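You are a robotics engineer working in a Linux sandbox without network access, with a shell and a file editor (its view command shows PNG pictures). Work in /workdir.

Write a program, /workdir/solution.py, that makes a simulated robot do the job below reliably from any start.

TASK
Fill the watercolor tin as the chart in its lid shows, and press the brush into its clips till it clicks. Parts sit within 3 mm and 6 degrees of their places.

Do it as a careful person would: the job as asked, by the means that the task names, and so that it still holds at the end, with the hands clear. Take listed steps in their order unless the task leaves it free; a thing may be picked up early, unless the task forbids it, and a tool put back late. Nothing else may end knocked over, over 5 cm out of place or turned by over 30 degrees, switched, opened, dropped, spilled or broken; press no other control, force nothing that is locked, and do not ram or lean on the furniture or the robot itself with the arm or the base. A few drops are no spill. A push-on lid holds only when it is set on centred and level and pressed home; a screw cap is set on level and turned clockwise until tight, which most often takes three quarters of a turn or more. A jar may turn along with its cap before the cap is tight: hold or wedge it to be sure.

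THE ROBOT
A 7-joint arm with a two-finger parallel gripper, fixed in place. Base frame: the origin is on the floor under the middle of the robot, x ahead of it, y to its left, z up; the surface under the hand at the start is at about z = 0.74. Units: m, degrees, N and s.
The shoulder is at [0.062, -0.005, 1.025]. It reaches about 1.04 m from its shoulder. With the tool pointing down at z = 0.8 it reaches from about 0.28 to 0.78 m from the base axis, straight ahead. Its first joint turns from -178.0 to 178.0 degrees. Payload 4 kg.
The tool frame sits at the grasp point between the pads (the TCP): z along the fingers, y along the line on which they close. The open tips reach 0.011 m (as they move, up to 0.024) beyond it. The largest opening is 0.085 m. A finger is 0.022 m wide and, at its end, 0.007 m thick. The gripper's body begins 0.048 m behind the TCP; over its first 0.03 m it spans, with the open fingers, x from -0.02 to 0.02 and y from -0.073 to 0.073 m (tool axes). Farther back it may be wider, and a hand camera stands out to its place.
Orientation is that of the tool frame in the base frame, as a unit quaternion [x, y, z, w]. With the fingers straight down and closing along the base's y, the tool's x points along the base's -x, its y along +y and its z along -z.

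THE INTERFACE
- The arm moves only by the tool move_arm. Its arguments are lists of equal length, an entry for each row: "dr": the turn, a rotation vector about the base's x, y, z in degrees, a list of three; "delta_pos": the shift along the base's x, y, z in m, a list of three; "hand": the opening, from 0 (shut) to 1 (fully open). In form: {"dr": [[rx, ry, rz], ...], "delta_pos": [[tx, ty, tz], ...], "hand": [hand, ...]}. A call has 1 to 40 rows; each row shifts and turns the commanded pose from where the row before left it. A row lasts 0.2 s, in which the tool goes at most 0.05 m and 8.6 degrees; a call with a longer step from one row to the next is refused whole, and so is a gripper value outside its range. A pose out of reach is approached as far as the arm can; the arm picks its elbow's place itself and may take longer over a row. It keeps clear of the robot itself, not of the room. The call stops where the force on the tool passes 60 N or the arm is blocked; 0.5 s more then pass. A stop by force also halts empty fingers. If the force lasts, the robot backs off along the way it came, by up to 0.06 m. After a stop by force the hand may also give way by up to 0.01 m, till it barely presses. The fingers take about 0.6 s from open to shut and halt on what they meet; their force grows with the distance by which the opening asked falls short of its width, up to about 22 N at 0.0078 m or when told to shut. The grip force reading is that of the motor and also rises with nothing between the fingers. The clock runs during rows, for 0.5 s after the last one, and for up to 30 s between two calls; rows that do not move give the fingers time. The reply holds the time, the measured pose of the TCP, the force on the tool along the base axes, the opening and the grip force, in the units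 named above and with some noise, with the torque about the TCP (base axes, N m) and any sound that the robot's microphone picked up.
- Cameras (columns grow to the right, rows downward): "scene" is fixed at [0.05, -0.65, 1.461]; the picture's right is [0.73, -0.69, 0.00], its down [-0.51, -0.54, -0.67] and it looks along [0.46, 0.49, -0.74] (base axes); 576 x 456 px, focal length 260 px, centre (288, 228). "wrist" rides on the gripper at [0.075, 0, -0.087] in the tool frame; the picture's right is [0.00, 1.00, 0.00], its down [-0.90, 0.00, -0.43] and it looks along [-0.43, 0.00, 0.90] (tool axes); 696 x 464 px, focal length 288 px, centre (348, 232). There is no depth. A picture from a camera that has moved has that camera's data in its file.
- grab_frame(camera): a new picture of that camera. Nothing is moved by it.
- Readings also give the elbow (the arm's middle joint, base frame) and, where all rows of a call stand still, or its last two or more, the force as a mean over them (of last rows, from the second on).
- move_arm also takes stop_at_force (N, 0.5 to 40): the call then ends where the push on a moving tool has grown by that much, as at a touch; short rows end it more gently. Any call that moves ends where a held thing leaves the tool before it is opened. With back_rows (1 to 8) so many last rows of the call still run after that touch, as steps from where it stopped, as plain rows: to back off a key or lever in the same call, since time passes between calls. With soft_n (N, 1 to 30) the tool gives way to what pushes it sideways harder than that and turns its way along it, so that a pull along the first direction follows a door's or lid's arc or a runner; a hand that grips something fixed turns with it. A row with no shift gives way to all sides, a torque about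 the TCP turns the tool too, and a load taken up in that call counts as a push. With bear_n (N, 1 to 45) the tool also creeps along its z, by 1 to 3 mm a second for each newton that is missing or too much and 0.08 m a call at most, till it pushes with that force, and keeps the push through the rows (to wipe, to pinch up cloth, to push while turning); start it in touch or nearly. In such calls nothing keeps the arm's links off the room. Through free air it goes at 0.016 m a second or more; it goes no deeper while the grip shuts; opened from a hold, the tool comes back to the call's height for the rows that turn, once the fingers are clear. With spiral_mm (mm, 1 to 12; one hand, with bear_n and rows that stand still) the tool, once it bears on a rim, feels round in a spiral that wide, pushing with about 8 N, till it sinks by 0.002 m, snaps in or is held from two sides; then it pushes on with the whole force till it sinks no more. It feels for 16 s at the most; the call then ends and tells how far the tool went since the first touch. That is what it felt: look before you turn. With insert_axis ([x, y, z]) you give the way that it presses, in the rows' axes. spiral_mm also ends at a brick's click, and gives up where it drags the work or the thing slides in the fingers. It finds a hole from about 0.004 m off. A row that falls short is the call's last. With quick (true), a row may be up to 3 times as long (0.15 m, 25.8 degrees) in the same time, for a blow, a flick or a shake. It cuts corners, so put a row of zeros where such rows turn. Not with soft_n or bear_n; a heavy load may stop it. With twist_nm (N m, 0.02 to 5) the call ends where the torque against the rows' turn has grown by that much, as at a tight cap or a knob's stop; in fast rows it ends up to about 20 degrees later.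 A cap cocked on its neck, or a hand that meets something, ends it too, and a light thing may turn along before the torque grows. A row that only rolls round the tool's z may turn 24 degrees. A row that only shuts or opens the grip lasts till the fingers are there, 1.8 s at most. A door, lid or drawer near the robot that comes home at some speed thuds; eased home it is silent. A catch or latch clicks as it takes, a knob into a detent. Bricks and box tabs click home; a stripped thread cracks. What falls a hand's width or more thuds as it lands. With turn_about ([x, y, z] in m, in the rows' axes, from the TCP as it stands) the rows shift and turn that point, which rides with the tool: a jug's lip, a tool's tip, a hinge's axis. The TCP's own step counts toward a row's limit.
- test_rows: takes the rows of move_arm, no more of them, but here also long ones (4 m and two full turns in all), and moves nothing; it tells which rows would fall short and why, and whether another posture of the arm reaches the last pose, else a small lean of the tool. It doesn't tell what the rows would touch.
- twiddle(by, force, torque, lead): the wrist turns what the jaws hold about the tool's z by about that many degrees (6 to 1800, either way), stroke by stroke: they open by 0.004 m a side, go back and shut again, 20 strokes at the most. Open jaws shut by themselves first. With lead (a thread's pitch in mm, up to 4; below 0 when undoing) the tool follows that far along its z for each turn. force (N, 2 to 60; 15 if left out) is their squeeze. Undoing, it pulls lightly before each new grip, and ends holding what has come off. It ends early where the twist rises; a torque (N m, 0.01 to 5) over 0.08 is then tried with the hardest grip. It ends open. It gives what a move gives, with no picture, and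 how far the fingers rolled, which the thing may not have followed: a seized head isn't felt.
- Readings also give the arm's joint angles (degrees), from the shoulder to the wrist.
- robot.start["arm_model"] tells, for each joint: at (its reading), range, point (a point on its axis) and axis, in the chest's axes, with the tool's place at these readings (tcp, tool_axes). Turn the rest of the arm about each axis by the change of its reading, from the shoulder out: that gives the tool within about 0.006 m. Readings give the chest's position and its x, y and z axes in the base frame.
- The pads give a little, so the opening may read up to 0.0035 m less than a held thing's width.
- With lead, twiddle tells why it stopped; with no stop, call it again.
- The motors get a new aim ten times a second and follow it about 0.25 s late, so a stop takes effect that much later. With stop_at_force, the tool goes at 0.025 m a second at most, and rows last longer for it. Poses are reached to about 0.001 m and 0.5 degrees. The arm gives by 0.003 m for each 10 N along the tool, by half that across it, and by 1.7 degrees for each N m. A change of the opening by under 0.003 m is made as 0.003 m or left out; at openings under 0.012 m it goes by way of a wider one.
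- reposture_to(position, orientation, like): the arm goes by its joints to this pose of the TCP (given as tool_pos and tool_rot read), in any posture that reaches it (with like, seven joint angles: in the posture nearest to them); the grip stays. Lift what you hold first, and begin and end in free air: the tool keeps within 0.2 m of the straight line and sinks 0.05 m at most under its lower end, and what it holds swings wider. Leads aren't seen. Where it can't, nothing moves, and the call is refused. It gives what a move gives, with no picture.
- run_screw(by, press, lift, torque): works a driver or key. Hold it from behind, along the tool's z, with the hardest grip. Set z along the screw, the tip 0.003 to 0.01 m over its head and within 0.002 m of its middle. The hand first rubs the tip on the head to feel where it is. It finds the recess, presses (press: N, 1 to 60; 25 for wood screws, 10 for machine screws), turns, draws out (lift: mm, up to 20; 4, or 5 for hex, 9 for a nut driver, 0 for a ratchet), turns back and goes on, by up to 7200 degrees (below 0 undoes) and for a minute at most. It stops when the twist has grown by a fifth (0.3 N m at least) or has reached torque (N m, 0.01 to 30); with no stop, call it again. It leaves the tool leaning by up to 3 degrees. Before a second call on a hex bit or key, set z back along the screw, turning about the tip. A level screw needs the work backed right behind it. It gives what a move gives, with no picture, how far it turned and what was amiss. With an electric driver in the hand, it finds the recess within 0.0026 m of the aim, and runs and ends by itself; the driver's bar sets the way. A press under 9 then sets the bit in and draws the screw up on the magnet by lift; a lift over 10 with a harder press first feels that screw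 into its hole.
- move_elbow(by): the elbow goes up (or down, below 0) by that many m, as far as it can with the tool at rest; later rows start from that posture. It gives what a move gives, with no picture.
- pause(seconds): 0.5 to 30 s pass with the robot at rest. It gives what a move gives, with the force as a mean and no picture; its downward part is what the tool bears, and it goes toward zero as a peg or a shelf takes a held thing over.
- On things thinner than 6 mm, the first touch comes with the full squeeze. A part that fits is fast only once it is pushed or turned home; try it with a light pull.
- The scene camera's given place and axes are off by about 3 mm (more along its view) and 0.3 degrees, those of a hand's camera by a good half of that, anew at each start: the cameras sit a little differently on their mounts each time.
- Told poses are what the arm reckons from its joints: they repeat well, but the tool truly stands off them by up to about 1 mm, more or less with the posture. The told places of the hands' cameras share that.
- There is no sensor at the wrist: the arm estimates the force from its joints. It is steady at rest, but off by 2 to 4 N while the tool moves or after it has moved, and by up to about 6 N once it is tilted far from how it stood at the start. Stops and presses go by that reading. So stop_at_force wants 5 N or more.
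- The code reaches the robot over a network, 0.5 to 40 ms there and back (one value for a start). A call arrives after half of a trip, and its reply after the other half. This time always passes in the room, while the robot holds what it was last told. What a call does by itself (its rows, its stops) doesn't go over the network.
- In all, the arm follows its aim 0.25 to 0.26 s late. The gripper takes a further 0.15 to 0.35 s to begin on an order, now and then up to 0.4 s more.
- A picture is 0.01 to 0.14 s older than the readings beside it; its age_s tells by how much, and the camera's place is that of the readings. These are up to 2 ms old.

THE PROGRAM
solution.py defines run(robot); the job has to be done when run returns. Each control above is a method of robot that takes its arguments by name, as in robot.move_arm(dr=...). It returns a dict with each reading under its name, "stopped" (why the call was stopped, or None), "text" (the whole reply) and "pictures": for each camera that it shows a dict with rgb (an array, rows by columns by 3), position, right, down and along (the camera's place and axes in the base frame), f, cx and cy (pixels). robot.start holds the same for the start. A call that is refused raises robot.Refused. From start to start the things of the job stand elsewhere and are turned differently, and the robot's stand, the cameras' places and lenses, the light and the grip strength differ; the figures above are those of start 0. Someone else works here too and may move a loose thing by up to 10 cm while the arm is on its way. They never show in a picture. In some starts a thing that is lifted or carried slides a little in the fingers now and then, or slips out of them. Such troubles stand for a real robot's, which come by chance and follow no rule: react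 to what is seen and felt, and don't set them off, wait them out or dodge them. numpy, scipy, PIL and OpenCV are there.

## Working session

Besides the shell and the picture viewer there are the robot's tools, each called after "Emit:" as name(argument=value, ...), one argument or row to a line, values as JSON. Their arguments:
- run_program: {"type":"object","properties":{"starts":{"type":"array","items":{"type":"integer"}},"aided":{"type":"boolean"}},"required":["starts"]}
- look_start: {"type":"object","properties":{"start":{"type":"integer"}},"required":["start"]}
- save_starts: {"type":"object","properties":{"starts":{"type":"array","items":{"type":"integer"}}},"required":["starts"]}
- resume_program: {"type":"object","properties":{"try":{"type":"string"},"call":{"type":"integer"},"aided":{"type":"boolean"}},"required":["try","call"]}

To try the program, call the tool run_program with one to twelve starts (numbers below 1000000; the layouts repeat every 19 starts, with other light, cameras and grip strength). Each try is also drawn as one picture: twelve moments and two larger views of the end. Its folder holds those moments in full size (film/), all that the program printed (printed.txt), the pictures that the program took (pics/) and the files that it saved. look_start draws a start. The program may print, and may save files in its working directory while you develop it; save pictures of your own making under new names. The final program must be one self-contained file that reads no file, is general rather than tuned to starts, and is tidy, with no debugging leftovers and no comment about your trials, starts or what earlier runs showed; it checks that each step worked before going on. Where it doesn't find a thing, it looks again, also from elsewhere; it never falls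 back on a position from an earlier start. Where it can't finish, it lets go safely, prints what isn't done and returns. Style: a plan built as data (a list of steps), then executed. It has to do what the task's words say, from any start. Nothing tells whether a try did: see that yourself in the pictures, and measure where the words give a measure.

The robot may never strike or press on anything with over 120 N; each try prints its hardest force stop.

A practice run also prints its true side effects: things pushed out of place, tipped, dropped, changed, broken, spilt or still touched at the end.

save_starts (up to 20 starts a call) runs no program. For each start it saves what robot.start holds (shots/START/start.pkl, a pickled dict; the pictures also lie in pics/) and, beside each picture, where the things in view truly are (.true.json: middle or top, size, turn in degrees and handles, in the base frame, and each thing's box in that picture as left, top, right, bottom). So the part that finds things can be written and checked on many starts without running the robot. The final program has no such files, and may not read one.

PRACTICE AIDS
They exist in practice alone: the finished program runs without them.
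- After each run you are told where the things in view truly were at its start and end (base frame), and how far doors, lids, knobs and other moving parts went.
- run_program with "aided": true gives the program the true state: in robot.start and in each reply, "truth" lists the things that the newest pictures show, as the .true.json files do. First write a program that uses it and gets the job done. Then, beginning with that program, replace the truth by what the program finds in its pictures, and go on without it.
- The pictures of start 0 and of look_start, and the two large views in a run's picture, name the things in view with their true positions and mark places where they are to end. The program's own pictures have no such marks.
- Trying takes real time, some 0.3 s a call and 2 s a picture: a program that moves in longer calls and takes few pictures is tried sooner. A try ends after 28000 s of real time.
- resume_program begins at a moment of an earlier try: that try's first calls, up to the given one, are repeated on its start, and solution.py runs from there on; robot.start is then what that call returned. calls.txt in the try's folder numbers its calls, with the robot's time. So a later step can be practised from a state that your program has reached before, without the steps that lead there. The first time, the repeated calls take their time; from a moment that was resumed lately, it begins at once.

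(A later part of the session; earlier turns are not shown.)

```bash
cd /workdir; cat src/1_*.py src/2_*.py src/3_*.py
```

```text
"""Fills a watercolor tin as the chart in its lid shows and clicks the brush into its clips.

The wrist camera surveys the table and reads the chart. The job is then built as a list
of steps, one for each part. A step looks at its part from close by, picks it up, measures
the held part and the tin in one picture, lowers the part into its place and checks it.

Lengths are in metres and angles in degrees. Heights of things count from the table top.
"""
import contextlib
import copy
import functools
import itertools
import math
from dataclasses import dataclass, field, replace

import cv2
import numpy as np
from scipy.ndimage import map_coordinates
from scipy.optimize import linear_sum_assignment
from scipy.spatial.transform import Rotation

MM = 0.001
UP = np.array([0.0, 0.0, 1.0])
TABLE_Z = 0.74


class Setback(Exception):
    """A stage did not work out, so its step has to begin again."""


# ---------------------------------------------------------------- geometry

def wrap(angle, period=360.0):
    return (angle + period / 2) % period - period / 2


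def unit(vectors):
    return vectors / np.linalg.norm(vectors, axis=-1, keepdims=True)


def turn(yaw=0.0, pitch=0.0, roll=0.0):
    return Rotation.from_euler("ZYX", [yaw, pitch, roll], degrees=True).as_matrix()


def least_turn(a, b):
    """The smallest rotation that takes the unit vector a to b."""
    axis = np.cross(a, b)
    sine = np.linalg.norm(axis)
    return Rotation.from_rotvec(axis * math.atan2(sine, np.dot(a, b)) / max(sine, 1e-12))


class Pose:
    """A place and a turn; `a @ b` is the pose b given in the frame of a."""

    def __init__(self, p=(0.0, 0.0, 0.0), R=None):
        self.p = np.array(p, float)
        self.R = np.eye(3) if R is None else np.array(R, float)

    def __matmul__(self, other):
        return Pose(self.p + self.R @ other.p, self.R @ other.R)

    def inverse(self):
        return Pose(-self.p @ self.R, self.R.T)

    def carry(self, points):
        return np.asarray(points) @ self.R.T + self.p

    def local(self, points):
        return (np.asarray(points) - self.p) @ self.R

    def shifted(self, shift):
        return Pose(self.p + shift, self.R)

    def turn_to(self, other):
        return Rotation.from_matrix(other.R @ self.R.T).as_rotvec(degrees=True)

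    @property
    def yaw(self):
        return math.degrees(math.atan2(self.R[1, 0], self.R[0, 0]))

    @property
    def tilt(self):
        return math.degrees(math.acos(min(1.0, abs(self.R[2, 2]))))


def flat(x, y, z, yaw=0.0):
    return Pose((x, y, z), turn(yaw))


def apart(a, b):
    """The level distance of two poses."""
    return float(np.linalg.norm(a.p[:2] - b.p[:2]))


def grid(xs, ys, zs):
    return np.array(list(itertools.product(xs, ys, zs)), float)


@dataclass
class Box:
    """A block that stands on its pose."""
    pose: Pose
    size: tuple

    def corners(self, margin=0.0):
        x, y, z = self.size
        x, y = x / 2 + margin, y / 2 + margin
        return self.pose.carry(grid((-x, x), (-y, y), (0.0, z + margin)))

    def distance(self, points):
        local = self.pose.local(points)
        local[..., :2] = np.abs(local[..., :2])
        over = local - np.multiply(self.size, (0.5, 0.5, 1.0))
        return np.linalg.norm(np.maximum(over, 0), axis=-1) + np.minimum(over.max(axis=-1), 0)


# An outline is an array of edges, each a point and a direction. Seen from the camera,
# the brighter side of an edge lies to its left.

def stroke(a, b, count, span=0.8):
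    a, b = np.array(a, float), np.array(b, float)
    along = 0.5 + span / 2 * np.linspace(-1, 1, count)[:, None]
    return np.stack([a + along * (b - a), np.tile((b - a) / np.linalg.norm(b - a), (count, 1))], 1)


def rectangle(x, y, z, length, width, count, span=0.75):
    corners = [(x + i * length / 2, y + j * width / 2, z)
               for i, j in ((1, -1), (1, 1), (-1, 1), (-1, -1))]
    return np.concatenate([stroke(corners[k - 1], corners[k], count, span) for k in range(4)])


def circle(x, y, z, radius, count):
    angle = (np.arange(count) + 0.5) * 2 * np.pi / count
    cos, sin, zero = np.cos(angle), np.sin(angle), np.zeros(count)
    return np.stack([np.c_[x + radius * cos, y + radius * sin, zero + z], np.c_[-sin, cos, zero]], 1)


def dark_inside(outline):
    return outline * np.array([1.0, -1.0])[:, None]


# ---------------------------------------------------------------- the hand

FULL_OPENING = 0.085
FINGER_WIDTH = 0.022
FINGER_THICKNESS = 0.007
PAD_LENGTH = 0.0375
CAMERA_MOUNT = Pose((0.0753, 0.0, -0.0882), np.array(
    [[0.0, -0.9026, -0.4304], [1.0, 0.0, 0.0], [0.0, -0.4304, 0.9026]]))


def tip_reach(gap):
    """How far the finger tips stand beyond the TCP; they swing on links as they close."""
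    return math.sqrt(0.0575 ** 2 - (gap / 2 - 0.0055) ** 2) - 0.033


def hand_blocks(gap):
    """The pads, fingers, links and body as blocks: x from, to, y from, to, z from, to."""
    half, tip = gap / 2, tip_reach(gap)
    side = [(-0.011, 0.011, half, half + FINGER_THICKNESS, tip - PAD_LENGTH, tip),
            (-0.008, 0.008, half + 0.005, half + 0.017, tip - 0.045, tip - 0.012),
            (-0.015, 0.015, half + 0.003, half + 0.030, tip - 0.062, tip - 0.042),
            (-0.018, 0.018, 0.012, half + 0.032, -0.070, tip - 0.050)]
    mirrored = [(x0, x1, -y1, -y0, z0, z1) for x0, x1, y0, y1, z0, z1 in side]
    return side + mirrored + [(-0.020, 0.020, -0.073, 0.073, -0.078, -0.052)]


def pad_outline(gap):
    """The edges along which the pads stand dark against the table."""
    tip, edge, rounding = tip_reach(gap), FINGER_WIDTH / 2, 0.004
    inner, outer, root = gap / 2 + 0.00064, gap / 2 + FINGER_THICKNESS, tip - PAD_LENGTH - 0.0004
    pad = np.concatenate([
        stroke((edge, inner, tip - rounding), (edge, outer, tip - rounding), 8, 0.5),
        stroke((-edge, inner, tip), (edge, inner, tip), 10, 0.55),
        stroke((-edge, inner, root), (-edge, inner, tip), 16, 0.75),
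        stroke((-edge, inner + 0.004, root), (-edge, inner, root), 4, 0.5)])
    return np.concatenate([pad, dark_inside(pad * (1, -1, 1))])


# ---------------------------------------------------------------- the things of the job
# The tin's x runs along the rows toward the cup, its y toward the hinge. Each part's
# frame lies as the tin's when the part is in its place; the jaws close along its y.

TRAY_Z, FLOOR_Z, CHART_Z, CLIP_Z = 0.0123, 0.0053, 0.004, 0.012
TRAY_SIZE = (0.2817, 0.1394)
TIN_SIZE = (0.286, 0.144)
LID_Y = 0.146
COLUMNS_X = [-0.118 + 0.035 * k for k in range(6)]
ROW_Y, END_X, BRUSH_X = 0.041, 0.111, -0.0303
CLIPS_X, CLIP_SIZE = (-0.0753, 0.0147), (0.010, 0.016, 0.0208)
SWATCH_SIZE = (0.0279, 0.034)
SWATCHES = [(x, y) for y in (0.1839, 0.1183) for x in COLUMNS_X]
PAN_RIM = 0.0015
PAINT = grid(np.linspace(-0.008, 0.008, 5), np.linspace(-0.013, 0.013, 7), [0.015])
HANDLE = (-0.0905, 0.0502)
BRISTLES_X = 0.0686
REST_Z = 0.009
BRUSH_BANDS = (0.036, 0.054, 0.071)    # where a stretch of handle, ferrule and bristles begins
SPONGE_ROUNDING = (0.0015, 0.005)    # of its upper and its lower edges


def pan_outline(view, pose):
    """Both edges of the white rim. From afar blur widens it, and white paint merges with it."""
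    rim = max(PAN_RIM, 2.5 * np.linalg.norm(view.camera.p - pose.p) / view.focal)
    outer, middle, inner, paint = (rectangle(0, 0, 0.015, 0.0246 + extra, 0.0366 + extra, 10)
                                   for extra in (rim, 0, -rim, -0.006))
    middle, paint = pose.carry(middle[:, 0]), pose.carry(paint[:, 0])
    if rim > PAN_RIM and np.median(view.read("white", middle) - view.read("white", paint)) < 0.03:
        colour = view.colour(paint)
        if np.ptp(colour) < 0.33 * colour.mean():
            return {"white": outer}
    return {"white": np.concatenate([outer, dark_inside(inner)])}


def cup_outline(view, pose):
    outer, inner = circle(0, 0, 0.018, 0.018, 40), circle(0, 0, 0.018, 0.015, 40)
    return {"white": np.concatenate([outer, dark_inside(inner)])}


def sponge_outline(view, pose):
    """A rounded block: its silhouette, and the creases where a dark side shows below the top.

    The jaws squash it, so between them only its two free ends count.
    """
    sides, (upper, lower) = np.array([0.036, 0.030]), SPONGE_ROUNDING
    across = np.abs(view.tool.R[:, 1] @ pose.R[:, :2]).argmax()
    edges = rectangle(0, 0, 0, *np.where(np.arange(2) == across, np.minimum(sides, view.gap), sides), 10)
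    points, along = edges[(np.abs(edges[:, 1, across]) > 0.5) | (view.gap > sides[across])].swapaxes(0, 1)
    camera, outward = pose.local(view.camera.p), np.cross(along, UP)
    facing = np.sum(outward * unit(camera - points), axis=1, keepdims=True)
    top, foot = points + 0.018 * UP - upper * (outward + UP), points + lower * (UP - outward)
    aside = unit(np.cross(along, camera - top))
    rim, crease = np.where(facing > 0, foot + lower * aside, top + upper * aside), top + upper * unit(outward + UP)
    return {"gold": np.stack([rim, along], 1), "white": np.stack([crease, along], 1)[facing[:, 0] > 0.12]}


def brush_outline(view, pose):
    """The sides and ends of the red handle, and the root of the bristles beyond the ferrule."""
    _, y, z = pose.local(view.camera.p) - (0.0, 0.0, 0.005)
    facing = Pose((0.0, 0.0, 0.005), turn(roll=math.degrees(math.atan2(-y, z))))
    butt, ferrule = HANDLE
    edges = [stroke((butt + 0.011, -0.0048, 0), (ferrule, -0.0048, 0), 20, 0.95),
             stroke((ferrule, 0.0048, 0), (butt + 0.011, 0.0048, 0), 20, 0.95),
             stroke((butt, 0.002, 0.0018), (butt, -0.002, 0.0018), 6, 0.5),
             stroke((ferrule, -0.003, 0.0046), (ferrule, 0.003, 0.0046), 8),
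             stroke((BRISTLES_X, 0.003, 0.004), (BRISTLES_X, -0.003, 0.004), 6)]
    edges = np.concatenate(edges)
    return {"red": np.stack([facing.carry(edges[:, 0]), edges[:, 1] @ facing.R.T], 1)}


@dataclass(frozen=True)
class Kind:
    name: str
    size: tuple
    squeeze: float      # how much less than its width the jaws are asked to open
    tips_at: float      # the height of the finger tips over its foot in a grip
    outline: object     # gives, for a view and a pose, the edges that each channel of the picture shows
    pitch: float = 0.0  # of the hand that takes it


def tipped_pan(name, size, tips_at, pitch):
    """A pan that shows a blank face on top."""
    face = rectangle(0, 0, size[2], *size[:2], 10)
    return Kind(name, size, 0.038, tips_at, lambda view, pose: {"white": face}, pitch)


PAN = Kind("pan", (0.026, 0.038, 0.015), 0.038, 0.0065, pan_outline)
SPONGE = Kind("sponge", (0.036, 0.030, 0.018), 0.013, 0.0075, sponge_outline)
CUP = Kind("cup", (0.036, 0.036, 0.018), 0.004, 0.0075, cup_outline)
BRUSH = Kind("brush", (0.180, 0.010, 0.010), 0.010, 0.0025, brush_outline)
TIPPED = [tipped_pan("pan on its side", (0.015, 0.038, 0.026), 0.014, 0),
          tipped_pan("pan on its end", (0.015, 0.026, 0.038), 0.024, 0),
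          tipped_pan("pan upside down", (0.026, 0.038, 0.015), 0.0065, -22)]


@dataclass(eq=False)
class Sighting:
    kind: Kind
    pose: Pose
    quality: float = 1.0
    colours: list = field(default_factory=list)
    mottle: float = 0.0
    stray: bool = False     # it lies on the tin, not on the table

    def unlike(self, swatch):
        return np.percentile([mismatch(colour, swatch) for colour in self.colours], 30)

    @property
    def middle(self):
        return self.pose.carry((0.0, 0.0, self.kind.size[2] / 2))

    @property
    def box(self):
        return Box(self.pose, self.kind.size)


def tin_outline(view, pose):
    wells = [rectangle(x, y, TRAY_Z, 0.029, 0.041, 4) for x in COLUMNS_X for y in (ROW_Y, -ROW_Y)]
    wells += [rectangle(END_X, -ROW_Y, TRAY_Z, 0.039, 0.033, 4), circle(END_X, ROW_Y, TRAY_Z, 0.0196, 16)]
    swatches = [rectangle(x, y, CHART_Z, *SWATCH_SIZE, 3) for x, y in SWATCHES]
    tray = rectangle(0, 0, TRAY_Z, *TRAY_SIZE, 40, 0.95)
    return {"white": np.concatenate([tray, dark_inside(np.concatenate(wells + swatches))])}


def tin_box(tin):
    """The tin with its open lid."""
    return Box(tin @ Pose((0, LID_Y / 2, 0)), (TIN_SIZE[0], TIN_SIZE[1] + LID_Y, TRAY_Z))


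def tin_blocks(tin):
    """The tray with its clips, and the lid's floor and walls."""
    (length, width), wall = TIN_SIZE, 0.004
    blocks = [(0, 0, length, width + wall, TRAY_Z), (0, LID_Y, length, width, CHART_Z)]
    blocks += [(0, LID_Y + side * (width - wall) / 2, length, wall, TRAY_Z) for side in (1, -1)]
    blocks += [(side * (length - wall) / 2, LID_Y, wall, width, TRAY_Z) for side in (1, -1)]
    blocks += [(x, 0, *CLIP_SIZE) for x in CLIPS_X]
    return [Box(tin @ Pose((x, y, 0)), size) for x, y, *size in blocks]


# ---------------------------------------------------------------- pictures

@dataclass
class Calibration:
    correction: Pose    # the camera's true pose in its told one
    grey: np.ndarray    # the colour that the table has in the pictures


class View:
    """A picture of the wrist camera with the camera's corrected pose; the table's colour reads 1."""

    def __init__(self, picture, tool, gap, calibration):
        self.gap = gap
        axes = np.column_stack([picture["right"], picture["down"], picture["along"]])
        self.tool = Pose(tool.p, Rotation.from_matrix(axes @ CAMERA_MOUNT.R.T).as_matrix())
        self.camera = self.tool @ CAMERA_MOUNT @ calibration.correction
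        self.focal = picture["f"]
        self.centre = np.array([picture["cx"], picture["cy"]]) - 0.5
        self.hidden = np.ones(picture["rgb"].shape[:2], np.uint8)
        self.hidden[2:-2, 2:-2] = 0
        self.rgb = (np.asarray(picture["rgb"]) / calibration.grey).astype(np.float32)
        red, green, blue = cv2.split(cv2.GaussianBlur(self.rgb, (0, 0), 0.7))
        self.channels = {
            "white": np.log((np.minimum(np.minimum(red, green), blue) + (red + green + blue) / 3) / 2 + 0.25),
            "gold": np.minimum(red, green) - blue,
            "yellow": (np.minimum(red, green) - blue) / (red + 0.3),
            "red": (red - np.maximum(green, blue)) / (red + 0.3)}

    def without(self, bodies):
        """The same view with some convex bodies, each given by its corners, blanked out."""
        view = copy.copy(self)
        view.hidden = self.hidden.copy()
        for corners in bodies:
            hull = cv2.convexHull(np.round(self.project(corners)).astype(np.int32))
            cv2.fillConvexPoly(view.hidden, hull, 1)
            cv2.polylines(view.hidden, [hull], True, 1, 5)
        return view

    def without_hand(self):
        return self.without(self.tool.carry(grid(block[:2], block[2:4], block[4:]))
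                            for block in hand_blocks(self.gap))

    def moved(self, motion):
        view = copy.copy(self)
        view.camera = motion @ self.camera
        return view

    def project(self, points):
        local = self.camera.local(points)
        return local[..., :2] / np.maximum(local[..., 2:], 0.01) * self.focal + self.centre

    def nearer(self, pose, point, rise):
        """The pose raised so that one of its points stays on its line of sight."""
        ray = self.camera.p - point
        return pose.shifted(ray * rise / ray[2])

    def sees(self, points):
        return sample(self.hidden, self.project(points), order=0, outside=1) == 0

    def read(self, channel, points):
        return sample(self.channels[channel], self.project(points))

    def colour(self, points):
        pixels = self.project(points)
        return np.median([sample(self.rgb[..., k], pixels) for k in range(3)], axis=1)

    def from_above(self, image, plane, size, pitch):
        """The image laid out on a plane (column along x, row along y), and where it is seen."""
        camera = self.camera
        lens = np.array([[self.focal, 0, self.centre[0]], [0, self.focal, self.centre[1]], [0, 0, 1]])
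        corner = plane.carry([-(size[0] - 1) / 2 * pitch, -(size[1] - 1) / 2 * pitch, 0])
        mapping = lens @ camera.R.T @ np.column_stack([plane.R[:, :2] * pitch, corner - camera.p])
        laid = cv2.warpPerspective(image, mapping, size, flags=cv2.INTER_LINEAR | cv2.WARP_INVERSE_MAP)
        seen = cv2.warpPerspective(1 - self.hidden, mapping, size,
                                   flags=cv2.INTER_NEAREST | cv2.WARP_INVERSE_MAP)
        ahead = np.add.outer(mapping[2, 1] * np.arange(size[1]), mapping[2, 0] * np.arange(size[0]))
        return laid, (seen > 0) & (ahead + mapping[2, 2] > 0.03)

    def ground(self):
        """A square of the table around what the picture shows: its middle and its width."""
        height = self.camera.p[2] - TABLE_Z
        ray = self.camera.R @ (0.0, -0.2, 1.0)
        return self.camera.p + ray * height / max(-ray[2], 0.5), min(0.8, 2.6 * height)


def sample(image, pixels, order=1, outside=0):
    return map_coordinates(image, [pixels[..., 1], pixels[..., 0]], order=order,
                           cval=outside, prefilter=False)


def on_plane(plane, size, pitch, column, row):
    return plane.carry([(column - (size[0] - 1) / 2) * pitch, (row - (size[1] - 1) / 2) * pitch, 0])


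# ---------------------------------------------------------------- fitting outlines

def match_edges(view, channel, outline, pose, reach):
    """Looks up to `reach` pixels across each visible edge for the step in the picture.

    Gives the edges' points, their normals in the picture, the pixels found and which were found.
    """
    points = pose.carry(outline[:, 0])
    pixels = view.project(points)
    along = view.project(points + 1e-4 * outline[:, 1] @ pose.R.T) - pixels
    along /= np.linalg.norm(along, axis=1, keepdims=True) + 1e-12
    across = np.c_[along[:, 1], -along[:, 0]]
    steps = np.arange(-reach - 0.75, reach + 0.76, 0.25)
    probes = pixels[:, None] + steps[:, None] * across[:, None]
    visible = sample(view.hidden, probes[:, ::4], order=0, outside=1).max(axis=1, initial=0) == 0
    probes, along, across, pixels = probes[visible], along[visible], across[visible], pixels[visible]
    profile = np.mean([sample(view.channels[channel], probes + k * along[:, None], order=3)
                       for k in (-1.5, 0.0, 1.5)], axis=0)
    slope = profile[:, 4:] - profile[:, :-4]
    before, here, after = slope[:, :-2], slope[:, 1:-1], slope[:, 2:]
    peaks = (here > before) & (here >= after) & (here > 0.02)
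    offsets = steps[3:-3] + 0.125 * (after - before) / np.maximum(2 * here - before - after, 1e-9)
    score = np.where(peaks, np.sqrt(np.abs(here)) * np.exp(-(steps[3:-3] / reach) ** 2), 0)
    best = np.arange(len(score)), score.argmax(axis=1)
    return outline[visible, 0], across, pixels + offsets[best][:, None] * across, peaks.any(axis=1)


def fit(views, outline, guess, spread, reaches=(5, 3, 2, 2), bloom=0.3):
    """Moves a pose till its outline lies on the edges of the views.

    `spread` tells how far the guess may be off along its own axes: three lengths in mm and
    three angles. `bloom` tells by how many pixels bright areas may look wider than they are.
    Gives the pose and the share of the visible outline that was found.
    """
    stiffness = 1 / np.r_[np.multiply(spread[:3], MM), np.radians(spread[3:]), bloom] ** 2
    change, pose, misses = np.zeros(7), guess, np.empty(0)
    for reach in reaches:
        matches = [(view, *match_edges(view, channel, edges, pose, reach))
                   for view in views for channel, edges in outline(view, pose).items()]
        for _ in range(4):
            normal, pull, misses = np.diag(stiffness), -stiffness * change, []
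            for view, points, across, pixels, found in matches:
                world = pose.carry(points)
                local = view.camera.local(world)
                miss = np.where(found, ((pixels - view.project(world)) * across).sum(axis=1) - change[6], np.inf)
                slant = -(across * local[:, :2]).sum(axis=1) / local[:, 2]
                shift = np.c_[across, slant] @ view.camera.R.T @ guess.R * view.focal / local[:, 2:]
                slopes = np.c_[shift, np.cross((world - pose.p) @ guess.R, shift), np.ones(len(world))]
                weight = 1 / (1 + (miss / (0.3 * reach)) ** 2)
                normal = normal + slopes.T @ (slopes * weight[:, None])
                pull = pull + slopes.T @ (weight * np.where(found, miss, 0))
                misses.append(miss)
            change += np.linalg.solve(normal, pull)
            pose = guess @ Pose(change[:3], Rotation.from_rotvec(change[3:6]).as_matrix())
        misses = np.concatenate(misses)
    return pose, float(np.mean(np.abs(misses) < 0.9)) if len(misses) >= 16 else 0.0
```

```bash
cd /workdir; cat src/4_*.py src/5_*.py
```

```text
# ---------------------------------------------------------------- finding things

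MAP_PLANE, MAP_SIZE, MAP_PITCH = flat(0.62, 0.08, TABLE_Z + 0.006), (280, 540), 0.003
MISMATCH_LIMIT = 0.35


def calibrate(shots):
    """Takes the table's colour, and the camera's seat from where the open pads appear."""
    still = np.median([picture["rgb"] for picture, _, _ in shots], axis=0)
    grey = np.median(still[:len(still) // 2], axis=(0, 1)) + 1
    picture, tool, gap = shots[0]
    view = View({**picture, "rgb": still}, tool, gap, Calibration(Pose(), grey))
    hand, quality = fit([view], lambda *_: {"white": pad_outline(gap)}, view.tool,
                        (3, 3, 3, 0.25, 0.25, 0.25), (9, 6, 4, 2, 2), bloom=0.001)
    correction = view.camera.inverse() @ view.tool @ hand.inverse() @ view.camera
    return Calibration(correction if quality > 0.6 else Pose(), grey)


def table_map(views, plane=MAP_PLANE, size=MAP_SIZE, pitch=MAP_PITCH):
    """The table's brightness from above, the median of the views; the bare top reads 0."""
    layers = []
    for view in views:
        laid, seen = view.from_above(view.channels["white"], plane, size, pitch)
        layers.append(np.ma.masked_array(laid - math.log(1.25), ~seen))
    return np.ma.median(np.ma.stack(layers), axis=0).filled(0).astype(np.float32)


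def paint(image, plane, pitch, box, value):
    """Fills a box's footprint in an image that lies on a plane."""
    cells = plane.local(box.corners())[:, :2] / pitch + (np.array(image.shape[::-1]) - 1) / 2
    cv2.fillConvexPoly(image, cv2.convexHull(np.round(cells * 16).astype(np.int32)), value, shift=4)


def find_tin(views, brightness):
    """Matches a sketch of the open tin to the table's map, then fits its edges."""
    patches = [(0, LID_Y / 2, TIN_SIZE[0] + 0.004, TIN_SIZE[1] + LID_Y + 0.004, -0.5),
               (0, 0, *TRAY_SIZE, 0.2), (0, LID_Y, 0.268, 0.126, 0.5)]
    patches += [(x, y, *SWATCH_SIZE, -0.2) for x, y in SWATCHES]
    smooth, size, matches = cv2.GaussianBlur(brightness, (0, 0), 1.5), (141, 141), []
    for yaw in range(0, 360, 4):
        sketch, tin = np.zeros(size, np.float32), flat(0, 0, 0, yaw) @ Pose((0, -LID_Y / 2, 0))
        for x, y, length, width, value in patches:
            paint(sketch, Pose(), MAP_PITCH, Box(tin @ Pose((x, y, 0)), (length, width, 0)), value)
        scores = cv2.matchTemplate(np.pad(smooth, size[0] // 2), sketch, cv2.TM_CCOEFF)
        _, score, _, cell = cv2.minMaxLoc(scores)
        middle = on_plane(MAP_PLANE, MAP_SIZE, MAP_PITCH, *cell)
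        matches.append((score, tin.shifted((middle[0], middle[1], TABLE_Z))))
    guess = max(matches, key=lambda match: match[0])[1]
    return fit(views, tin_outline, guess, (8, 8, 1, 0.2, 0.2, 3), (8, 6, 4, 3, 2))


def find_card(brightness, tin):
    """For each cell of the map, its distance to the white instruction card or to what lies behind it."""
    levels = np.clip(brightness * 100 + 128, 0, 255).astype(np.uint8)
    lid = tin_box(tin)
    paint(levels, MAP_PLANE, MAP_PITCH, Box(lid.pose, np.add(lid.size, 0.012)), 118)
    bright = (levels > cv2.medianBlur(levels, 41) + 14.0) & (brightness > 0.1)
    _, labels, stats, _ = cv2.connectedComponentsWithStats(bright.astype(np.uint8))
    wide = bright & (stats[labels, cv2.CC_STAT_HEIGHT] * MAP_PITCH > 0.1)
    wide[:, :MAP_SIZE[0] // 2] = False
    behind = np.maximum.accumulate(wide, axis=1)
    return cv2.distanceTransform((~behind).astype(np.uint8), cv2.DIST_L2, 5) * MAP_PITCH


def summits(score, plane, pitch):
    """The local maxima above 0 of a score that lies on a plane, each as its value and its pose."""
    rows, columns = np.nonzero((score > 0) & (score >= cv2.dilate(score, np.ones((15, 15)))))
    return [(score[row, column], Pose(on_plane(plane, score.shape[::-1], pitch, column, row), plane.R))
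            for row, column in zip(rows, columns)]


def highest(peaks):
    """The pose of the highest peak at each spot."""
    poses = []
    for _, pose in sorted(peaks, key=lambda peak: -peak[0]):
        if all(apart(pose, other) > 0.012 for other in poses):
            poses.append(pose)
    return poses


def rim_guesses(view, kind):
    """Where a white rim of the kind's size stands out on all four sides."""
    middle, width = view.ground()
    halves, run, stride = ((16, 16), 8, 45) if kind is CUP else ((12, 18), 18, 7.5)
    size, peaks = (int(width / MM),) * 2, []
    for yaw in np.arange(0, 90, stride):
        plane = flat(middle[0], middle[1], TABLE_Z + kind.size[2], yaw)
        laid, seen = view.from_above(view.channels["white"], plane, size, MM)
        laid[~seen] = 30
        crest = (laid + 2 * cv2.dilate(laid, np.ones((3, 3)))) / 3
        lines = [(cv2.blur(laid, shape), cv2.blur(crest, shape)) for shape in ((1, run), (run, 1))]
        for quarter in (0, 90):
            steps, ridges = [], []
            for axis, (line, top), half in zip((1, 0), lines, halves[::-1] if quarter else halves):
                for sign in (1, -1):
                    on = np.roll(top, sign * half, axis)
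                    within, near, far = (np.roll(line, sign * (half + k), axis) for k in (-3, 3, 6))
                    steps.append(np.where(on < 1, on - np.maximum(near, far - 0.1), -1))
                    ridges.append(np.clip(on - within, 0, 0.3))
            step = np.min(steps, axis=0)
            score = np.where(step > 0.05, step + np.mean(ridges, axis=0), 0).astype(np.float32)
            foot = flat(0, 0, -kind.size[2], quarter)
            peaks += [(value, pose @ foot) for value, pose in summits(score, plane, MM)]
    return highest(peaks)


def patches(view, mask, z):
    """The patches of a mask laid out at a height: middle, long and short side in mm, and turn."""
    middle, width = view.ground()
    plane, size = flat(middle[0], middle[1], z), (int(width / MM),) * 2
    laid, seen = view.from_above(mask.astype(np.float32), plane, size, MM)
    _, labels, stats, _ = cv2.connectedComponentsWithStats(((laid > 0.5) & seen).astype(np.uint8), connectivity=4)
    for label, (left, top, across, down, area) in enumerate(stats):
        if label and 200 < area < 4000:
            cells = np.argwhere(labels[top:top + down, left:left + across] == label)[:, ::-1] + (left, top)
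            cell, sides, yaw = cv2.minAreaRect(cells.astype(np.float32))
            x, y, _ = on_plane(plane, size, MM, *cell)
            yield x, y, max(sides), min(sides), yaw + 90 * (sides[1] > sides[0])


def sponge_guesses(view):
    """Where a yellow patch has about the sponge's size."""
    return [flat(x, y, TABLE_Z, yaw + k) for level in (0.09, 0.25)
            for x, y, long, short, yaw in patches(view, view.channels["yellow"] > level, TABLE_Z + 0.012)
            if 32 < long < 65 and 26 < short < 55 for k in range(0, 180, 30)]


def brush_guesses(view):
    """Where a strip of the handle's size is redder than what lies around it, on the rest or on the table."""
    middle, width = view.ground()
    size, peaks = (int(width / (2 * MM)),) * 2, []
    for yaw in range(0, 180, 3):
        plane = flat(middle[0], middle[1], TABLE_Z + REST_Z + 0.005, yaw)
        laid, seen = view.from_above(view.channels["red"], plane, size, 2 * MM)
        laid = np.clip(laid * seen, 0, 0.4)
        peaks += summits(cv2.blur(laid, (71, 5)) - cv2.blur(laid, (79, 11)) - 0.08, plane, 2 * MM)
    return [view.nearer(pose, pose.p, rise) @ flat(0, 0, -0.005, flip) @ Pose((-np.mean(HANDLE), 0, 0))
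            for pose in highest(peaks) for rise in (0, -REST_Z) for flip in (0, 180)]


def paint_guesses(view):
    """Where an even patch has about the size of a pan's paint; this needs no dark ground."""
    smooth = cv2.GaussianBlur(view.rgb, (0, 0), 0.8)
    rough = cv2.morphologyEx(smooth, cv2.MORPH_GRADIENT, np.ones((3, 3))).mean(axis=2)
    return [flat(x, y, TABLE_Z, yaw + 90) for level in (2, 4)
            for x, y, long, short, yaw in patches(view, rough < level * np.median(rough), TABLE_Z + 0.015)
            if 24 < long < 42 and 13 < short < 28]


GUESSERS = {PAN: lambda view: rim_guesses(view, PAN), CUP: lambda view: rim_guesses(view, CUP),
            SPONGE: sponge_guesses, BRUSH: brush_guesses}


def examine(views, kind, guess, spread, reaches=(4, 3, 2, 2)):
    """Fits a part near a guess and takes its colour."""
    pose, quality = fit(views, kind.outline, guess, spread, reaches)
    top = pose.carry(PAINT / PAN.size * kind.size)
    views = [view for view in views if view.sees(top).all()] or views
    return Sighting(kind, pose, quality, [view.colour(top) for view in views],
                    min(np.std(view.read("white", top)) for view in views))


def plausible(views, seen):
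    """A pan is filled with even paint, the sponge is yellow, and the brush has a ferrule and brown bristles."""
    def tint(view, channel, points):
        points = seen.pose.carry(points)
        return np.median(view.read(channel, points)) if view.sees(points).mean() > 0.5 else math.nan

    if seen.kind is PAN:
        return seen.quality > (0.4 if seen.mottle < 0.11 else 0.7)
    if seen.kind is SPONGE:
        return seen.quality > 0.6 and any(tint(view, "yellow", PAINT) > 0.08 for view in views)
    if seen.kind is BRUSH:
        handle, ferrule, bristles = (grid(np.linspace(x, x + 0.011, 5), [0], [0.005]) for x in BRUSH_BANDS)
        return seen.quality > 0.65 and any(tint(view, "red", handle) - tint(view, "red", ferrule) > 0.15
                                           and tint(view, "yellow", bristles) > 0.1 for view in views)
    return seen.quality > 0.55


def distinct(sightings):
    """The best sighting of each spot."""
    kept = []
    for seen in sorted(sightings, key=lambda s: -s.quality):
        if all(apart(seen.pose, other.pose) > 0.02 for other in kept):
            kept.append(seen)
    return kept


def find_parts(view, wanted):
    """The parts that lie on the table at the spots for which `wanted` holds."""
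    sightings = [examine([view], kind, guess, (3, 3, 0.7, 0.5, 0.5, 8))
                 for kind, guesser in GUESSERS.items() for guess in guesser(view) if wanted(guess.p)]
    return distinct([seen for seen in sightings if seen.quality > 0.55 and plausible([view], seen)])


def find_strays(views, kind, swatch, wanted):
    """The parts of a kind and colour that may lie raised and askew; several views together tell how."""
    sightings, tried = [], []
    for view in views:
        lowered = view.moved(Pose(-UP * TRAY_Z))
        for guess in GUESSERS[kind](lowered) + (paint_guesses(lowered) if kind is PAN else []):
            guess = guess.shifted(UP * TRAY_Z)
            if kind is PAN and mismatch(view.colour(guess.carry(PAINT)), swatch) > MISMATCH_LIMIT:
                continue
            for rise in (-0.008, 0.0, 0.008):
                start = view.nearer(guess, guess.carry((0, 0, kind.size[2])), rise)
                if wanted(start.p) and all(np.linalg.norm(start.p - other.p) > 0.003
                                           or np.linalg.norm(start.turn_to(other)) > 8 for other in tried):
                    tried.append(start)
                    sightings.append(examine(views, kind, start, (4, 4, 4, 10, 10, 10), (7, 5, 4, 3, 2, 2)))
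    return [seen for seen in sightings if seen.quality > 0.68 and plausible(views, seen) and wanted(seen.pose.p)
            and seen.pose.p[2] > TABLE_Z - 0.002 and (kind is not PAN or seen.unlike(swatch) < MISMATCH_LIMIT)]


def face_guesses(views, kind, plane):
    """Where on a plane the views agree on a bright face of the size of the kind's top."""
    brightness, peaks = np.maximum(table_map(views, plane, (260, 260), MM), 0), []
    for yaw in range(0, 180, 10):
        face, border = np.zeros((2, 61, 61), np.float32)
        for sketch, grown, value in ((face, -0.002, 1), (border, 0.006, 1), (border, 0.001, 0)):
            paint(sketch, Pose(), MM, Box(flat(0, 0, 0, yaw), np.add(kind.size, grown)), value)
        score = cv2.filter2D(brightness, -1, face / face.sum() - border / border.sum()) - 0.03
        peaks += [(value, pose @ flat(0, 0, -kind.size[2], yaw)) for value, pose in summits(score, plane, MM)]
    return highest(peaks)


def blank(views, kind, pose, span):
    """Whether several views show the middle of a part's top as even and white."""
    top = pose.carry(grid(np.linspace(-span, span, 7), np.linspace(-span, span, 7), [1]) * kind.size)
    views = [view for view in views if view.sees(top).all()]
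    return (len(views) > 1 and np.median([view.colour(top).min() for view in views]) > 1.28
            and np.percentile([np.std(view.read("white", top)) for view in views], 75) < 0.05)


def find_tipped(views, place, wanted):
    """The likeliest tipped pan around a place, or None."""
    sightings = [examine(views, kind, guess, (3, 3, 3, 5, 5, 6), (6, 4, 3, 2, 2))
                 for kind in TIPPED for ground in (0.0, CHART_Z, TRAY_Z)
                 for guess in face_guesses(views, kind, flat(*place[:2], TABLE_Z + ground + kind.size[2]))
                 if wanted(guess.p) and blank(views, kind, guess, 0.15)]
    return max((seen for seen in sightings if seen.quality > 0.6 and seen.pose.p[2] > TABLE_Z - 0.003
                and wanted(seen.pose.p) and blank(views, seen.kind, seen.pose, 0.36)),
               key=lambda seen: seen.quality - 4 * apart(seen.pose, Pose(place)), default=None)


def read_chart(views, tin):
    """The colours of the swatches, or None if one of them is in no view."""
    colours = []
    for x, y in SWATCHES:
        patch = tin.carry(grid(np.linspace(-0.008, 0.008, 5) + x, np.linspace(-0.01, 0.01, 5) + y, [CHART_Z]))
        readings = [view.colour(patch) for view in views if view.sees(patch).all()]
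        if not readings:
            return None
        colours.append(np.median(readings, axis=0))
    return colours


def mismatch(colour, swatch):
    """How unlike a swatch a pan's paint is. Gloss pales it; shade darkens it and makes it more vivid."""
    glossy = [(swatch ** 2.2 + gloss ** 2.2) ** (1 / 2.2) for gloss in np.linspace(0, 0.7, 8)]
    deepest = min(2.2, swatch.max() / (np.ptp(swatch) + 1e-6))
    vivid = [swatch.max() - k * (swatch.max() - swatch) for k in np.linspace(1, deepest, 5)]
    light = np.linspace(0.58, 1.12, 10)[:, None]
    misses = np.linalg.norm(light[..., None] * np.array(glossy + vivid) - colour, axis=-1)
    return float((misses + 0.6 * np.maximum(0.88 - light, 0)).min())


# ---------------------------------------------------------------- the arm

SHOULDER = np.array([0.062, -0.005, 1.025])
WRIST_LENGTH = 0.3095
WRIST_REACH = 0.716
TWIST_LIMIT = 150
TOUCH_N = 6


def hand_turn(yaw, pitch=0.0, roll=0.0):
    """Fingers down and the camera's side toward `yaw`; a pitch swings the fingers to that side."""
    return turn(yaw, -pitch, 180 + roll)


def to_polar(pose):
    """Radius, bearing and height about the shoulder, the hand's twist, and its lean as two angles."""
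    x, y, _ = pose.p - SHOULDER
    bearing = math.degrees(math.atan2(y, x))
    axes = turn(-bearing) @ pose.R
    lean = least_turn(-UP, axes[:, 2])
    twist = Pose(R=lean.as_matrix().T @ axes).yaw
    return np.r_[math.hypot(x, y), bearing, pose.p[2], twist, lean.as_rotvec(degrees=True)[:2]]


def from_polar(polar):
    radius, bearing, z, twist, *lean = polar
    place = SHOULDER * (1, 1, 0) + turn(bearing) @ (radius, 0.0, z)
    lean = Rotation.from_rotvec([*lean, 0.0], degrees=True).as_matrix()
    return Pose(place, turn(bearing) @ lean @ hand_turn(twist))


def reachable(tool):
    wrist = tool.p - WRIST_LENGTH * tool.R[:, 2]
    return np.linalg.norm(wrist - SHOULDER) <= WRIST_REACH and abs(to_polar(tool)[3]) <= TWIST_LIMIT


def in_rows(pose_at, stride):
    """Cuts a path, given as a function from 0 to 1, into rows that are short enough."""
    for count in itertools.count(1):
        poses = [pose_at(k / count) for k in range(count + 1)]
        if all(np.linalg.norm(b.p - a.p) <= stride and np.linalg.norm(a.turn_to(b)) <= 8
               for a, b in zip(poses, poses[1:])):
            return poses[1:]


def swing(stops, stride):
    """The rows that swing the tool round the shoulder through some polar poses."""
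    return [pose for a, b in zip(stops, stops[1:])
            for pose in in_rows(lambda share: from_polar(a + share * (b - a)), stride)]


def between(a, b, share):
    spin = Rotation.from_rotvec(share * a.turn_to(b), degrees=True).as_matrix()
    return Pose(a.p + share * (b.p - a.p), spin @ a.R)


class Arm:
    """Moves the tool, and keeps track of the pose that it was last told to take."""

    def __init__(self, robot):
        self.robot = robot
        self.heard = ""
        self._read(robot.start)
        self.aim = self.pose
        self.opening = min(self.gap, FULL_OPENING)

    def _read(self, reply):
        self.pose = Pose(reply["tool_pos"], Rotation.from_quat(reply["tool_rot"]).as_matrix())
        self.gap = reply["finger_gap"]
        self.holds = self.gap > 0.004 and reply["grasp_force"] > 0.7
        self.push = reply["force"][2]
        self.joints = reply["joint angles"]
        self.stopped = reply["stopped"]
        self.heard += str(reply.get("heard") or "")

    def _order(self, control, goal, **arguments):
        try:
            self._read(control(**arguments))
        except self.robot.Refused as refusal:
            raise Setback(f"the robot refused: {refusal}") from refusal
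        self.aim = self.pose if self.stopped else goal

    def _send(self, poses, **options):
        for first in range(0, len(poses), 40):
            path = [self.aim] + poses[first:first + 40]
            rows = list(zip(path, path[1:]))
            self._order(self.robot.move_arm, path[-1],
                        dr=[a.turn_to(b).tolist() for a, b in rows],
                        delta_pos=[(b.p - a.p).tolist() for a, b in rows],
                        hand=[self.opening / FULL_OPENING] * len(rows), **options)
            if self.stopped:
                break

    def reposture(self, goal):
        """Goes to a pose with the elbow up and all joints far from their limits."""
        _, bearing, _, twist, *_ = to_polar(goal).tolist()
        self._order(self.robot.reposture_to, goal, position=goal.p.tolist(),
                    orientation=Rotation.from_matrix(goal.R).as_quat().tolist(),
                    like=[bearing, 20.0, 0.0, 100.0, 0.0, 55.0, twist])

    def polar(self):
        polar, last_joint = to_polar(self.aim), self.joints[6]
        polar[3] = last_joint + wrap(polar[3] - last_joint)
        return polar

    def follow(self, poses):
        """Goes through free air."""
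        self._send(poses + poses[-1:])
        if self.stopped:
            raise Setback(f"the arm was stopped: {self.stopped}")
        if np.linalg.norm(self.pose.p - self.aim.p) > 0.008 or np.linalg.norm(self.pose.turn_to(self.aim)) > 4:
            self.aim = self.pose
            raise Setback("the arm fell short")

    def line(self, goal, stride=0.025):
        self.follow(in_rows(lambda share: between(self.aim, goal, share), stride))

    def rise(self, height):
        self.line(self.aim.shifted(UP * height))

    def settle(self, goal, tolerance=0.0003):
        """Goes to a pose close by, and trims away what the arm is off."""
        self.line(goal)
        for _ in range(5):
            shift, spin = goal.p - self.pose.p, self.pose.turn_to(goal)
            if np.linalg.norm(shift[:2]) < tolerance and abs(shift[2]) < 0.0007 and np.linalg.norm(spin) < 0.7:
                break
            trim = Rotation.from_rotvec(0.6 * spin, degrees=True).as_matrix()
            self.follow([Pose(self.aim.p + 0.55 * shift, trim @ self.aim.R)])
            self.aim = goal

    def lower(self, z):
        """Goes down to a height, or till it touches something. Tells how far above it ended."""
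        start = self.aim
        goal = start.shifted(UP * (z - start.p[2]))
        self._send(in_rows(lambda share: between(start, goal, share), 0.004), stop_at_force=TOUCH_N)
        return self.pose.p[2] - z

    def press(self, depth):
        """Bears down on what it touches; the arm gives, so the force grows with the depth."""
        self._send([self.aim.shifted(-UP * depth)])

    def grip(self, opening):
        self.opening = min(max(opening, 0.0), FULL_OPENING)
        self._send([self.aim])

    def clasp(self, opening):
        """Closes on a part, and gives a soft one time to settle between the pads."""
        self.grip(opening)
        for _ in range(4):
            self._send([self.aim] * 3)
            if not self.stopped:
                break

    def picture(self):
        return self.robot.grab_frame(camera="wrist")["pictures"]["wrist"], self.pose, self.gap
```

```bash
cd /workdir; cat src/6_*.py
```

```text
# ---------------------------------------------------------------- the plan

@dataclass(eq=False)
class Step:
    """One part and the place in the tin where it belongs."""
    name: str
    kind: Kind
    place: Pose
    swatch: np.ndarray = None
    trouble: str = ""


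def build_plan(chart):
    """The chart shows the tray as it lies in the lid: its far row is the row at the hinge."""
    plan = []
    for ((x, y), swatch), number in zip(zip(SWATCHES, chart), itertools.cycle(range(1, 7))):
        row, row_y = ("hinge", ROW_Y) if y > LID_Y else ("front", -ROW_Y)
        plan.append(Step(f"pan {number} of the {row} row", PAN, Pose((x, row_y, FLOOR_Z)), swatch))
    return plan + [Step("the sponge", SPONGE, Pose((END_X, -ROW_Y, FLOOR_Z))),
                   Step("the cup", CUP, Pose((END_X, ROW_Y, FLOOR_Z))),
                   Step("the brush", BRUSH, Pose((BRUSH_X, 0.0, CLIP_Z)))]


# ---------------------------------------------------------------- what lies on the table

SAFE_RADIUS = 0.58
CARRY_Z = 0.033
ARM_POINTS = np.concatenate([grid((0.06, 0.10), (-0.045, 0.0, 0.045), (-0.13, -0.075))] + [
    circle(0, 0, z, 0.047, 8)[:, 0] for z in np.linspace(-0.31, -0.10, 6)])


@functools.lru_cache
def hand_points(gap):
    blocks = [grid(np.linspace(x0, x1, 7), np.linspace(y0, y1, 3), np.linspace(z0, z1, 4))
              for x0, x1, y0, y1, z0, z1 in hand_blocks(gap)]
    return np.concatenate(blocks + [ARM_POINTS])


@dataclass
class Grasp:
    """A way to take a part: turns in degrees, lengths in metres."""
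    side: float     # from the part's x to the camera's side of the hand
    pitch: float
    roll: float
    slide: float    # off the part's middle, along the pads
    higher: float
    margin: float   # between each open pad and the part

    def width(self, kind):
        if kind is CUP:
            return kind.size[1]
        return float(np.abs(turn(self.side)[:, 1]) @ kind.size)

    def opening(self, kind):
        return round(self.width(kind) + 2 * self.margin, 3)

    def serves(self, kind):
        """Whether, held so, a part can go straight into its place, or a tipped pan onto its next face."""
        square = (kind is CUP or self.side % 180 == 0) and (kind is BRUSH or self.roll == 0)
        return square and abs(self.pitch - kind.pitch) <= 10 and abs(self.slide) < 0.01

    def cost(self, kind):
        skew = 0 if kind is CUP else abs(wrap(self.side, 90))
        return (10 * (not self.serves(kind)) + 0.12 * abs(self.pitch - kind.pitch) + 0.25 * abs(self.roll)
                + 0.2 * skew + (0.3 * abs(self.slide) + 0.5 * self.higher - 0.4 * self.margin) / MM)

    def tool(self, seen):
        kind, width = seen.kind, self.width(seen.kind)
        axes = hand_turn(seen.pose.yaw + self.side, self.pitch, self.roll)
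        if kind is BRUSH:
            depth = tip_reach(width) - kind.size[2] / 2 + kind.tips_at
            return Pose(seen.middle + self.slide * seen.pose.R[:, 0] - depth * axes[:, 2], axes)
        hold = axes @ (self.slide, 0.0, tip_reach(width) - 0.005)
        sink = max(-(grid((-0.011, 0.011), (-gap / 2 - 0.007, gap / 2 + 0.007), [tip_reach(gap)]) @ axes[2]).min()
                   for gap in (width, self.opening(kind)))
        tips = kind.tips_at if abs(self.pitch) <= 10 and self.roll == 0 else 0.003
        z = seen.middle[2] - kind.size[2] / 2 + tips + self.higher + sink
        return Pose((*(seen.middle - hold)[:2], z), axes)


def grasps(kind):
    if kind is BRUSH:
        turns = itertools.product((0, 180), (0, 6, -6), (0, 8, -8, 16, -16, 24, -24, 32, -32))
        slides, heights = (0, 0.005, -0.005, 0.025, -0.025, 0.05, -0.05), (0,)
    else:
        sides = range(0, 360, 15) if kind is CUP else [
            side + skew for side in (0, 90, 180, 270) for skew in (0, 10, -10, 20, -20)]
        turns = itertools.product(sides, sorted({kind.pitch, 0, 5, -5, 10, -10, *range(16, 62, 5)}), (0, 6, -6))
        slides, heights = (0, 0.005, -0.005), (0, 0.003)
    return [Grasp(*angles, *rest) for angles, *rest in itertools.product(turns, slides, heights, (0.006, 0.0035))]


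class Table:
    """What has been seen on the table, and where that leaves room for the hand."""

    def __init__(self, tin, card):
        self.tin, self.card = tin, card
        self.plan = []
        self.seated = []    # the steps whose parts are in their places
        self.loose = []     # the sightings of parts that are not
        self.rest = []      # the brush's rest as a box, once the brush is off it

    def note(self, sightings):
        """Takes in new sightings; a part that lies where it lay keeps its earlier colours."""
        for seen in sightings:
            for old in self.loose:
                if old.kind is seen.kind and apart(old.pose, seen.pose) < 0.012:
                    seen.colours += old.colours
            self.loose = [old for old in self.loose if apart(old.pose, seen.pose) > 0.02] + [seen]

    def forget(self, seen):
        self.loose = [other for other in self.loose if other is not seen]

    def taken(self, seen):
        """Takes in that a part is in the hand. Only a pan has its like, and the brush leaves its rest behind."""
        self.loose = [other for other in self.loose if other.kind is PAN or other.kind is not seen.kind]
        if seen.kind is BRUSH and not self.rest:
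            self.rest = [Box(flat(*seen.pose.p[:2], TABLE_Z, seen.pose.yaw), (0.12, 0.03, REST_Z - 0.002))]

    def part_for(self, step):
        """The loose part that belongs to a step, if one has been seen."""
        parts = [seen for seen in self.loose if seen.kind is step.kind]
        if step.kind is not PAN or not parts:
            return max(parts, key=lambda seen: seen.quality, default=None)
        steps = [other for other in self.plan if other.kind is PAN]
        costs = np.array([[seen.unlike(other.swatch) for seen in parts] for other in steps])
        costs[costs > costs.min(axis=0) + 0.15] = MISMATCH_LIMIT
        costs[[other in self.seated for other in steps]] = MISMATCH_LIMIT
        for row, column in zip(*linear_sum_assignment(np.minimum(costs, MISMATCH_LIMIT))):
            if steps[row] is step and costs[row, column] < MISMATCH_LIMIT:
                return parts[column]
        return None

    def seated_boxes(self):
        return [Box(self.tin @ step.place, step.kind.size) for step in self.seated]

    def obstacles(self, near, without=None):
        boxes = tin_blocks(self.tin) + self.seated_boxes() + self.rest
        for seen in self.loose:
            if seen is not without:
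                boxes.append(Box(seen.pose, (0.18, 0.03, 0.01)) if seen.kind is BRUSH else seen.box)
        return [box for box in boxes if box.distance(near) < 0.2]

    def card_room(self, points):
        cells = MAP_PLANE.local(points)[..., :2].reshape(-1, 2) / MAP_PITCH + (np.array(MAP_SIZE) - 1) / 2
        return float(sample(self.card, cells, outside=1.0).min())

    def room(self, tool, gap, boxes):
        """How far the hand stays from the boxes and, with a wide margin, from the card."""
        points = tool.carry(hand_points(gap))
        low = points[points[:, 2] < TABLE_Z + 0.045]
        return min([box.distance(low).min() for box in boxes if len(low)] + [self.card_room(points) - 0.012])

    def best_grasp(self, step, seen):
        """The plainest grasp that the arm reaches with room to spare, else the roomiest one; and its room."""
        kind, boxes = seen.kind, self.obstacles(seen.middle, without=seen)
        bearing = to_polar(seen.pose)[1]

        @functools.cache
        def side_cost(side):
            slope = math.degrees(abs(turn(seen.pose.yaw + side)[:, 1] @ seen.pose.R[:, 2]))
            return 0.008 * abs(wrap(seen.pose.yaw + side - bearing)) + 0.7 * max(slope - 5, 0)

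        best, best_room = None, -math.inf
        for grasp in sorted(grasps(kind), key=lambda way: way.cost(kind) + side_cost(way.side)):
            tool = grasp.tool(seen)
            if reachable(tool) and (kind is not BRUSH or self.placings(step, held_by(tool, seen))):
                room = min(self.room(tool, gap, boxes) for gap in (grasp.opening(kind), round(grasp.width(kind), 3)))
                if room > best_room:
                    best, best_room = grasp, room
                if room >= 0.002:
                    break
        return best, best_room

    def choose_grasp(self, step, seen):
        grasp, room = self.best_grasp(step, seen)
        if room < -0.001:
            self.forget(seen)
            raise Setback("the hand finds no room at it")
        return grasp

    def choose_push(self, step, seen):
        """The tool's first and last pose for pushing the brush lengthwise to where there is room to grasp it."""
        boxes, length = self.obstacles(seen.middle), seen.kind.size[0]
        flanks = seen.pose.carry(grid(np.linspace(-0.5, 0.5, 31), (-0.5, 0.5), [0.5]) * seen.kind.size)
        level, shares = flat(*seen.pose.p, seen.pose.yaw), np.linspace(0, 1, 15)
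        height = seen.kind.tips_at + tip_reach(FULL_OPENING)
        for sign, distance in itertools.product((1, -1), np.arange(0.025, 0.14, 0.0125)):
            shift, behind = level.R @ (sign * distance, 0.0, 0.0), -sign * (length + FINGER_WIDTH) / 2
            tools = [level @ Pose((behind, hand * (FULL_OPENING + FINGER_THICKNESS) / 2 + y, height), hand_turn(side))
                     for side in (0, 180) for hand in (1, -1) for y in (0.0, 0.002, -0.002)]
            ways = [(min(self.room(tool.shifted(share * shift), FULL_OPENING, boxes) for share in shares), tool)
                    for tool in tools if reachable(tool) and reachable(tool.shifted(shift))]
            room, tool = max(ways, key=lambda way: way[0], default=(0.0, None))
            slack = [min([box.distance(flanks + share * shift).min() for box in boxes] + [0.0]) for share in shares]
            if room > 0.001 and min(slack) > slack[0] - 0.002:
                if self.best_grasp(step, replace(seen, pose=seen.pose.shifted(shift)))[1] > 0.001:
                    return tool.shifted(-0.004 * unit(shift)), tool.shifted(shift + 0.003 * unit(shift))
        return None

    def placings(self, step, held):
        """The ways round in which the held part can go into its place, the handiest first."""
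        ways = []
        for flip in (0,) if step.kind is BRUSH else (0, 180):
            place = step.place @ flat(0, 0, 0, flip)
            tool = self.tin @ place @ held.inverse()
            square = abs(held.R[1, 1]) > 0.97 and tool.tilt < 16 and abs(held.p[0]) < 0.013
            if (square or step.kind is BRUSH) and reachable(tool) and self.card_room(tool.carry(ARM_POINTS)) > 0.012:
                ways.append((abs(to_polar(tool)[3]), place))
        return [place for _, place in sorted(ways, key=lambda way: way[0])]

    def free_spot(self, tool, held, kind, radii):
        """The tool's pose for setting the held part down, level and within easy reach."""
        polar, spots = to_polar(tool), []
        footprint = grid(np.linspace(-0.5, 0.5, 9), (-0.5, 0.5), [0]) * kind.size
        for radius, bearing in itertools.product(radii, range(-48, 49, 3)):
            part = from_polar(np.r_[radius, bearing, polar[2:]]) @ held
            spot = flat(part.p[0], part.p[1], TABLE_Z, part.yaw)
            goal, boxes = spot @ held.inverse(), self.obstacles(spot.p)
            if abs(spot.p[1]) < 0.39 and reachable(goal) and self.card_room(spot.p) > 0.12:
                room = min([box.distance(spot.carry(footprint)).min() - 0.016 for box in boxes]
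                           + [self.room(goal, 0.056, boxes)])
                spots.append((min(room, 0.015) * 40 - apart(goal, tool), goal))
        if not spots:
            raise Setback("there is no room to set it down")
        return max(spots, key=lambda spot: spot[0])[1]

    def route(self, start, goal, stride):
        """Swings straight to the goal where that keeps clear of the card, else draws the hand in first."""
        end = to_polar(goal)
        path = swing([start, end], stride)
        reach = np.r_[ARM_POINTS, grid([-0.09, 0.0], [-0.075, 0.075], [0.0])]
        room = [self.card_room(pose.carry(reach)) for pose in [from_polar(start)] + path]
        stretch = max(np.linalg.norm(pose.carry((0, 0, -WRIST_LENGTH)) - SHOULDER) for pose in path)
        if min(room) >= min(0.04, room[0], room[-1]) - 0.003 and stretch < WRIST_REACH + 0.008:
            return path
        z = max(start[2], end[2]) + 0.02
        inner = [np.array([min(stop[0], SAFE_RADIUS), stop[1], z, stop[3], 0.0, 0.0]) for stop in (start, end)]
        return swing([start, *inner, end], stride)


def held_by(tool, seen):
    """The part's pose in the tool's frame once the jaws have squared and centred it."""
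    axes = least_turn(UP, seen.pose.R[:, 2]).as_matrix() @ turn(tool.yaw) if seen.kind is CUP else seen.pose.R
    axes, middle = tool.R.T @ axes, tool.local(seen.middle) * (1, 0, 1)
    across = axes[:, np.abs(axes[1, :2]).argmax()]
    axes = least_turn(across, (0.0, np.sign(across[1]), 0.0)).as_matrix() @ axes
    return Pose(middle - axes[:, 2] * seen.kind.size[2] / 2, axes)
```

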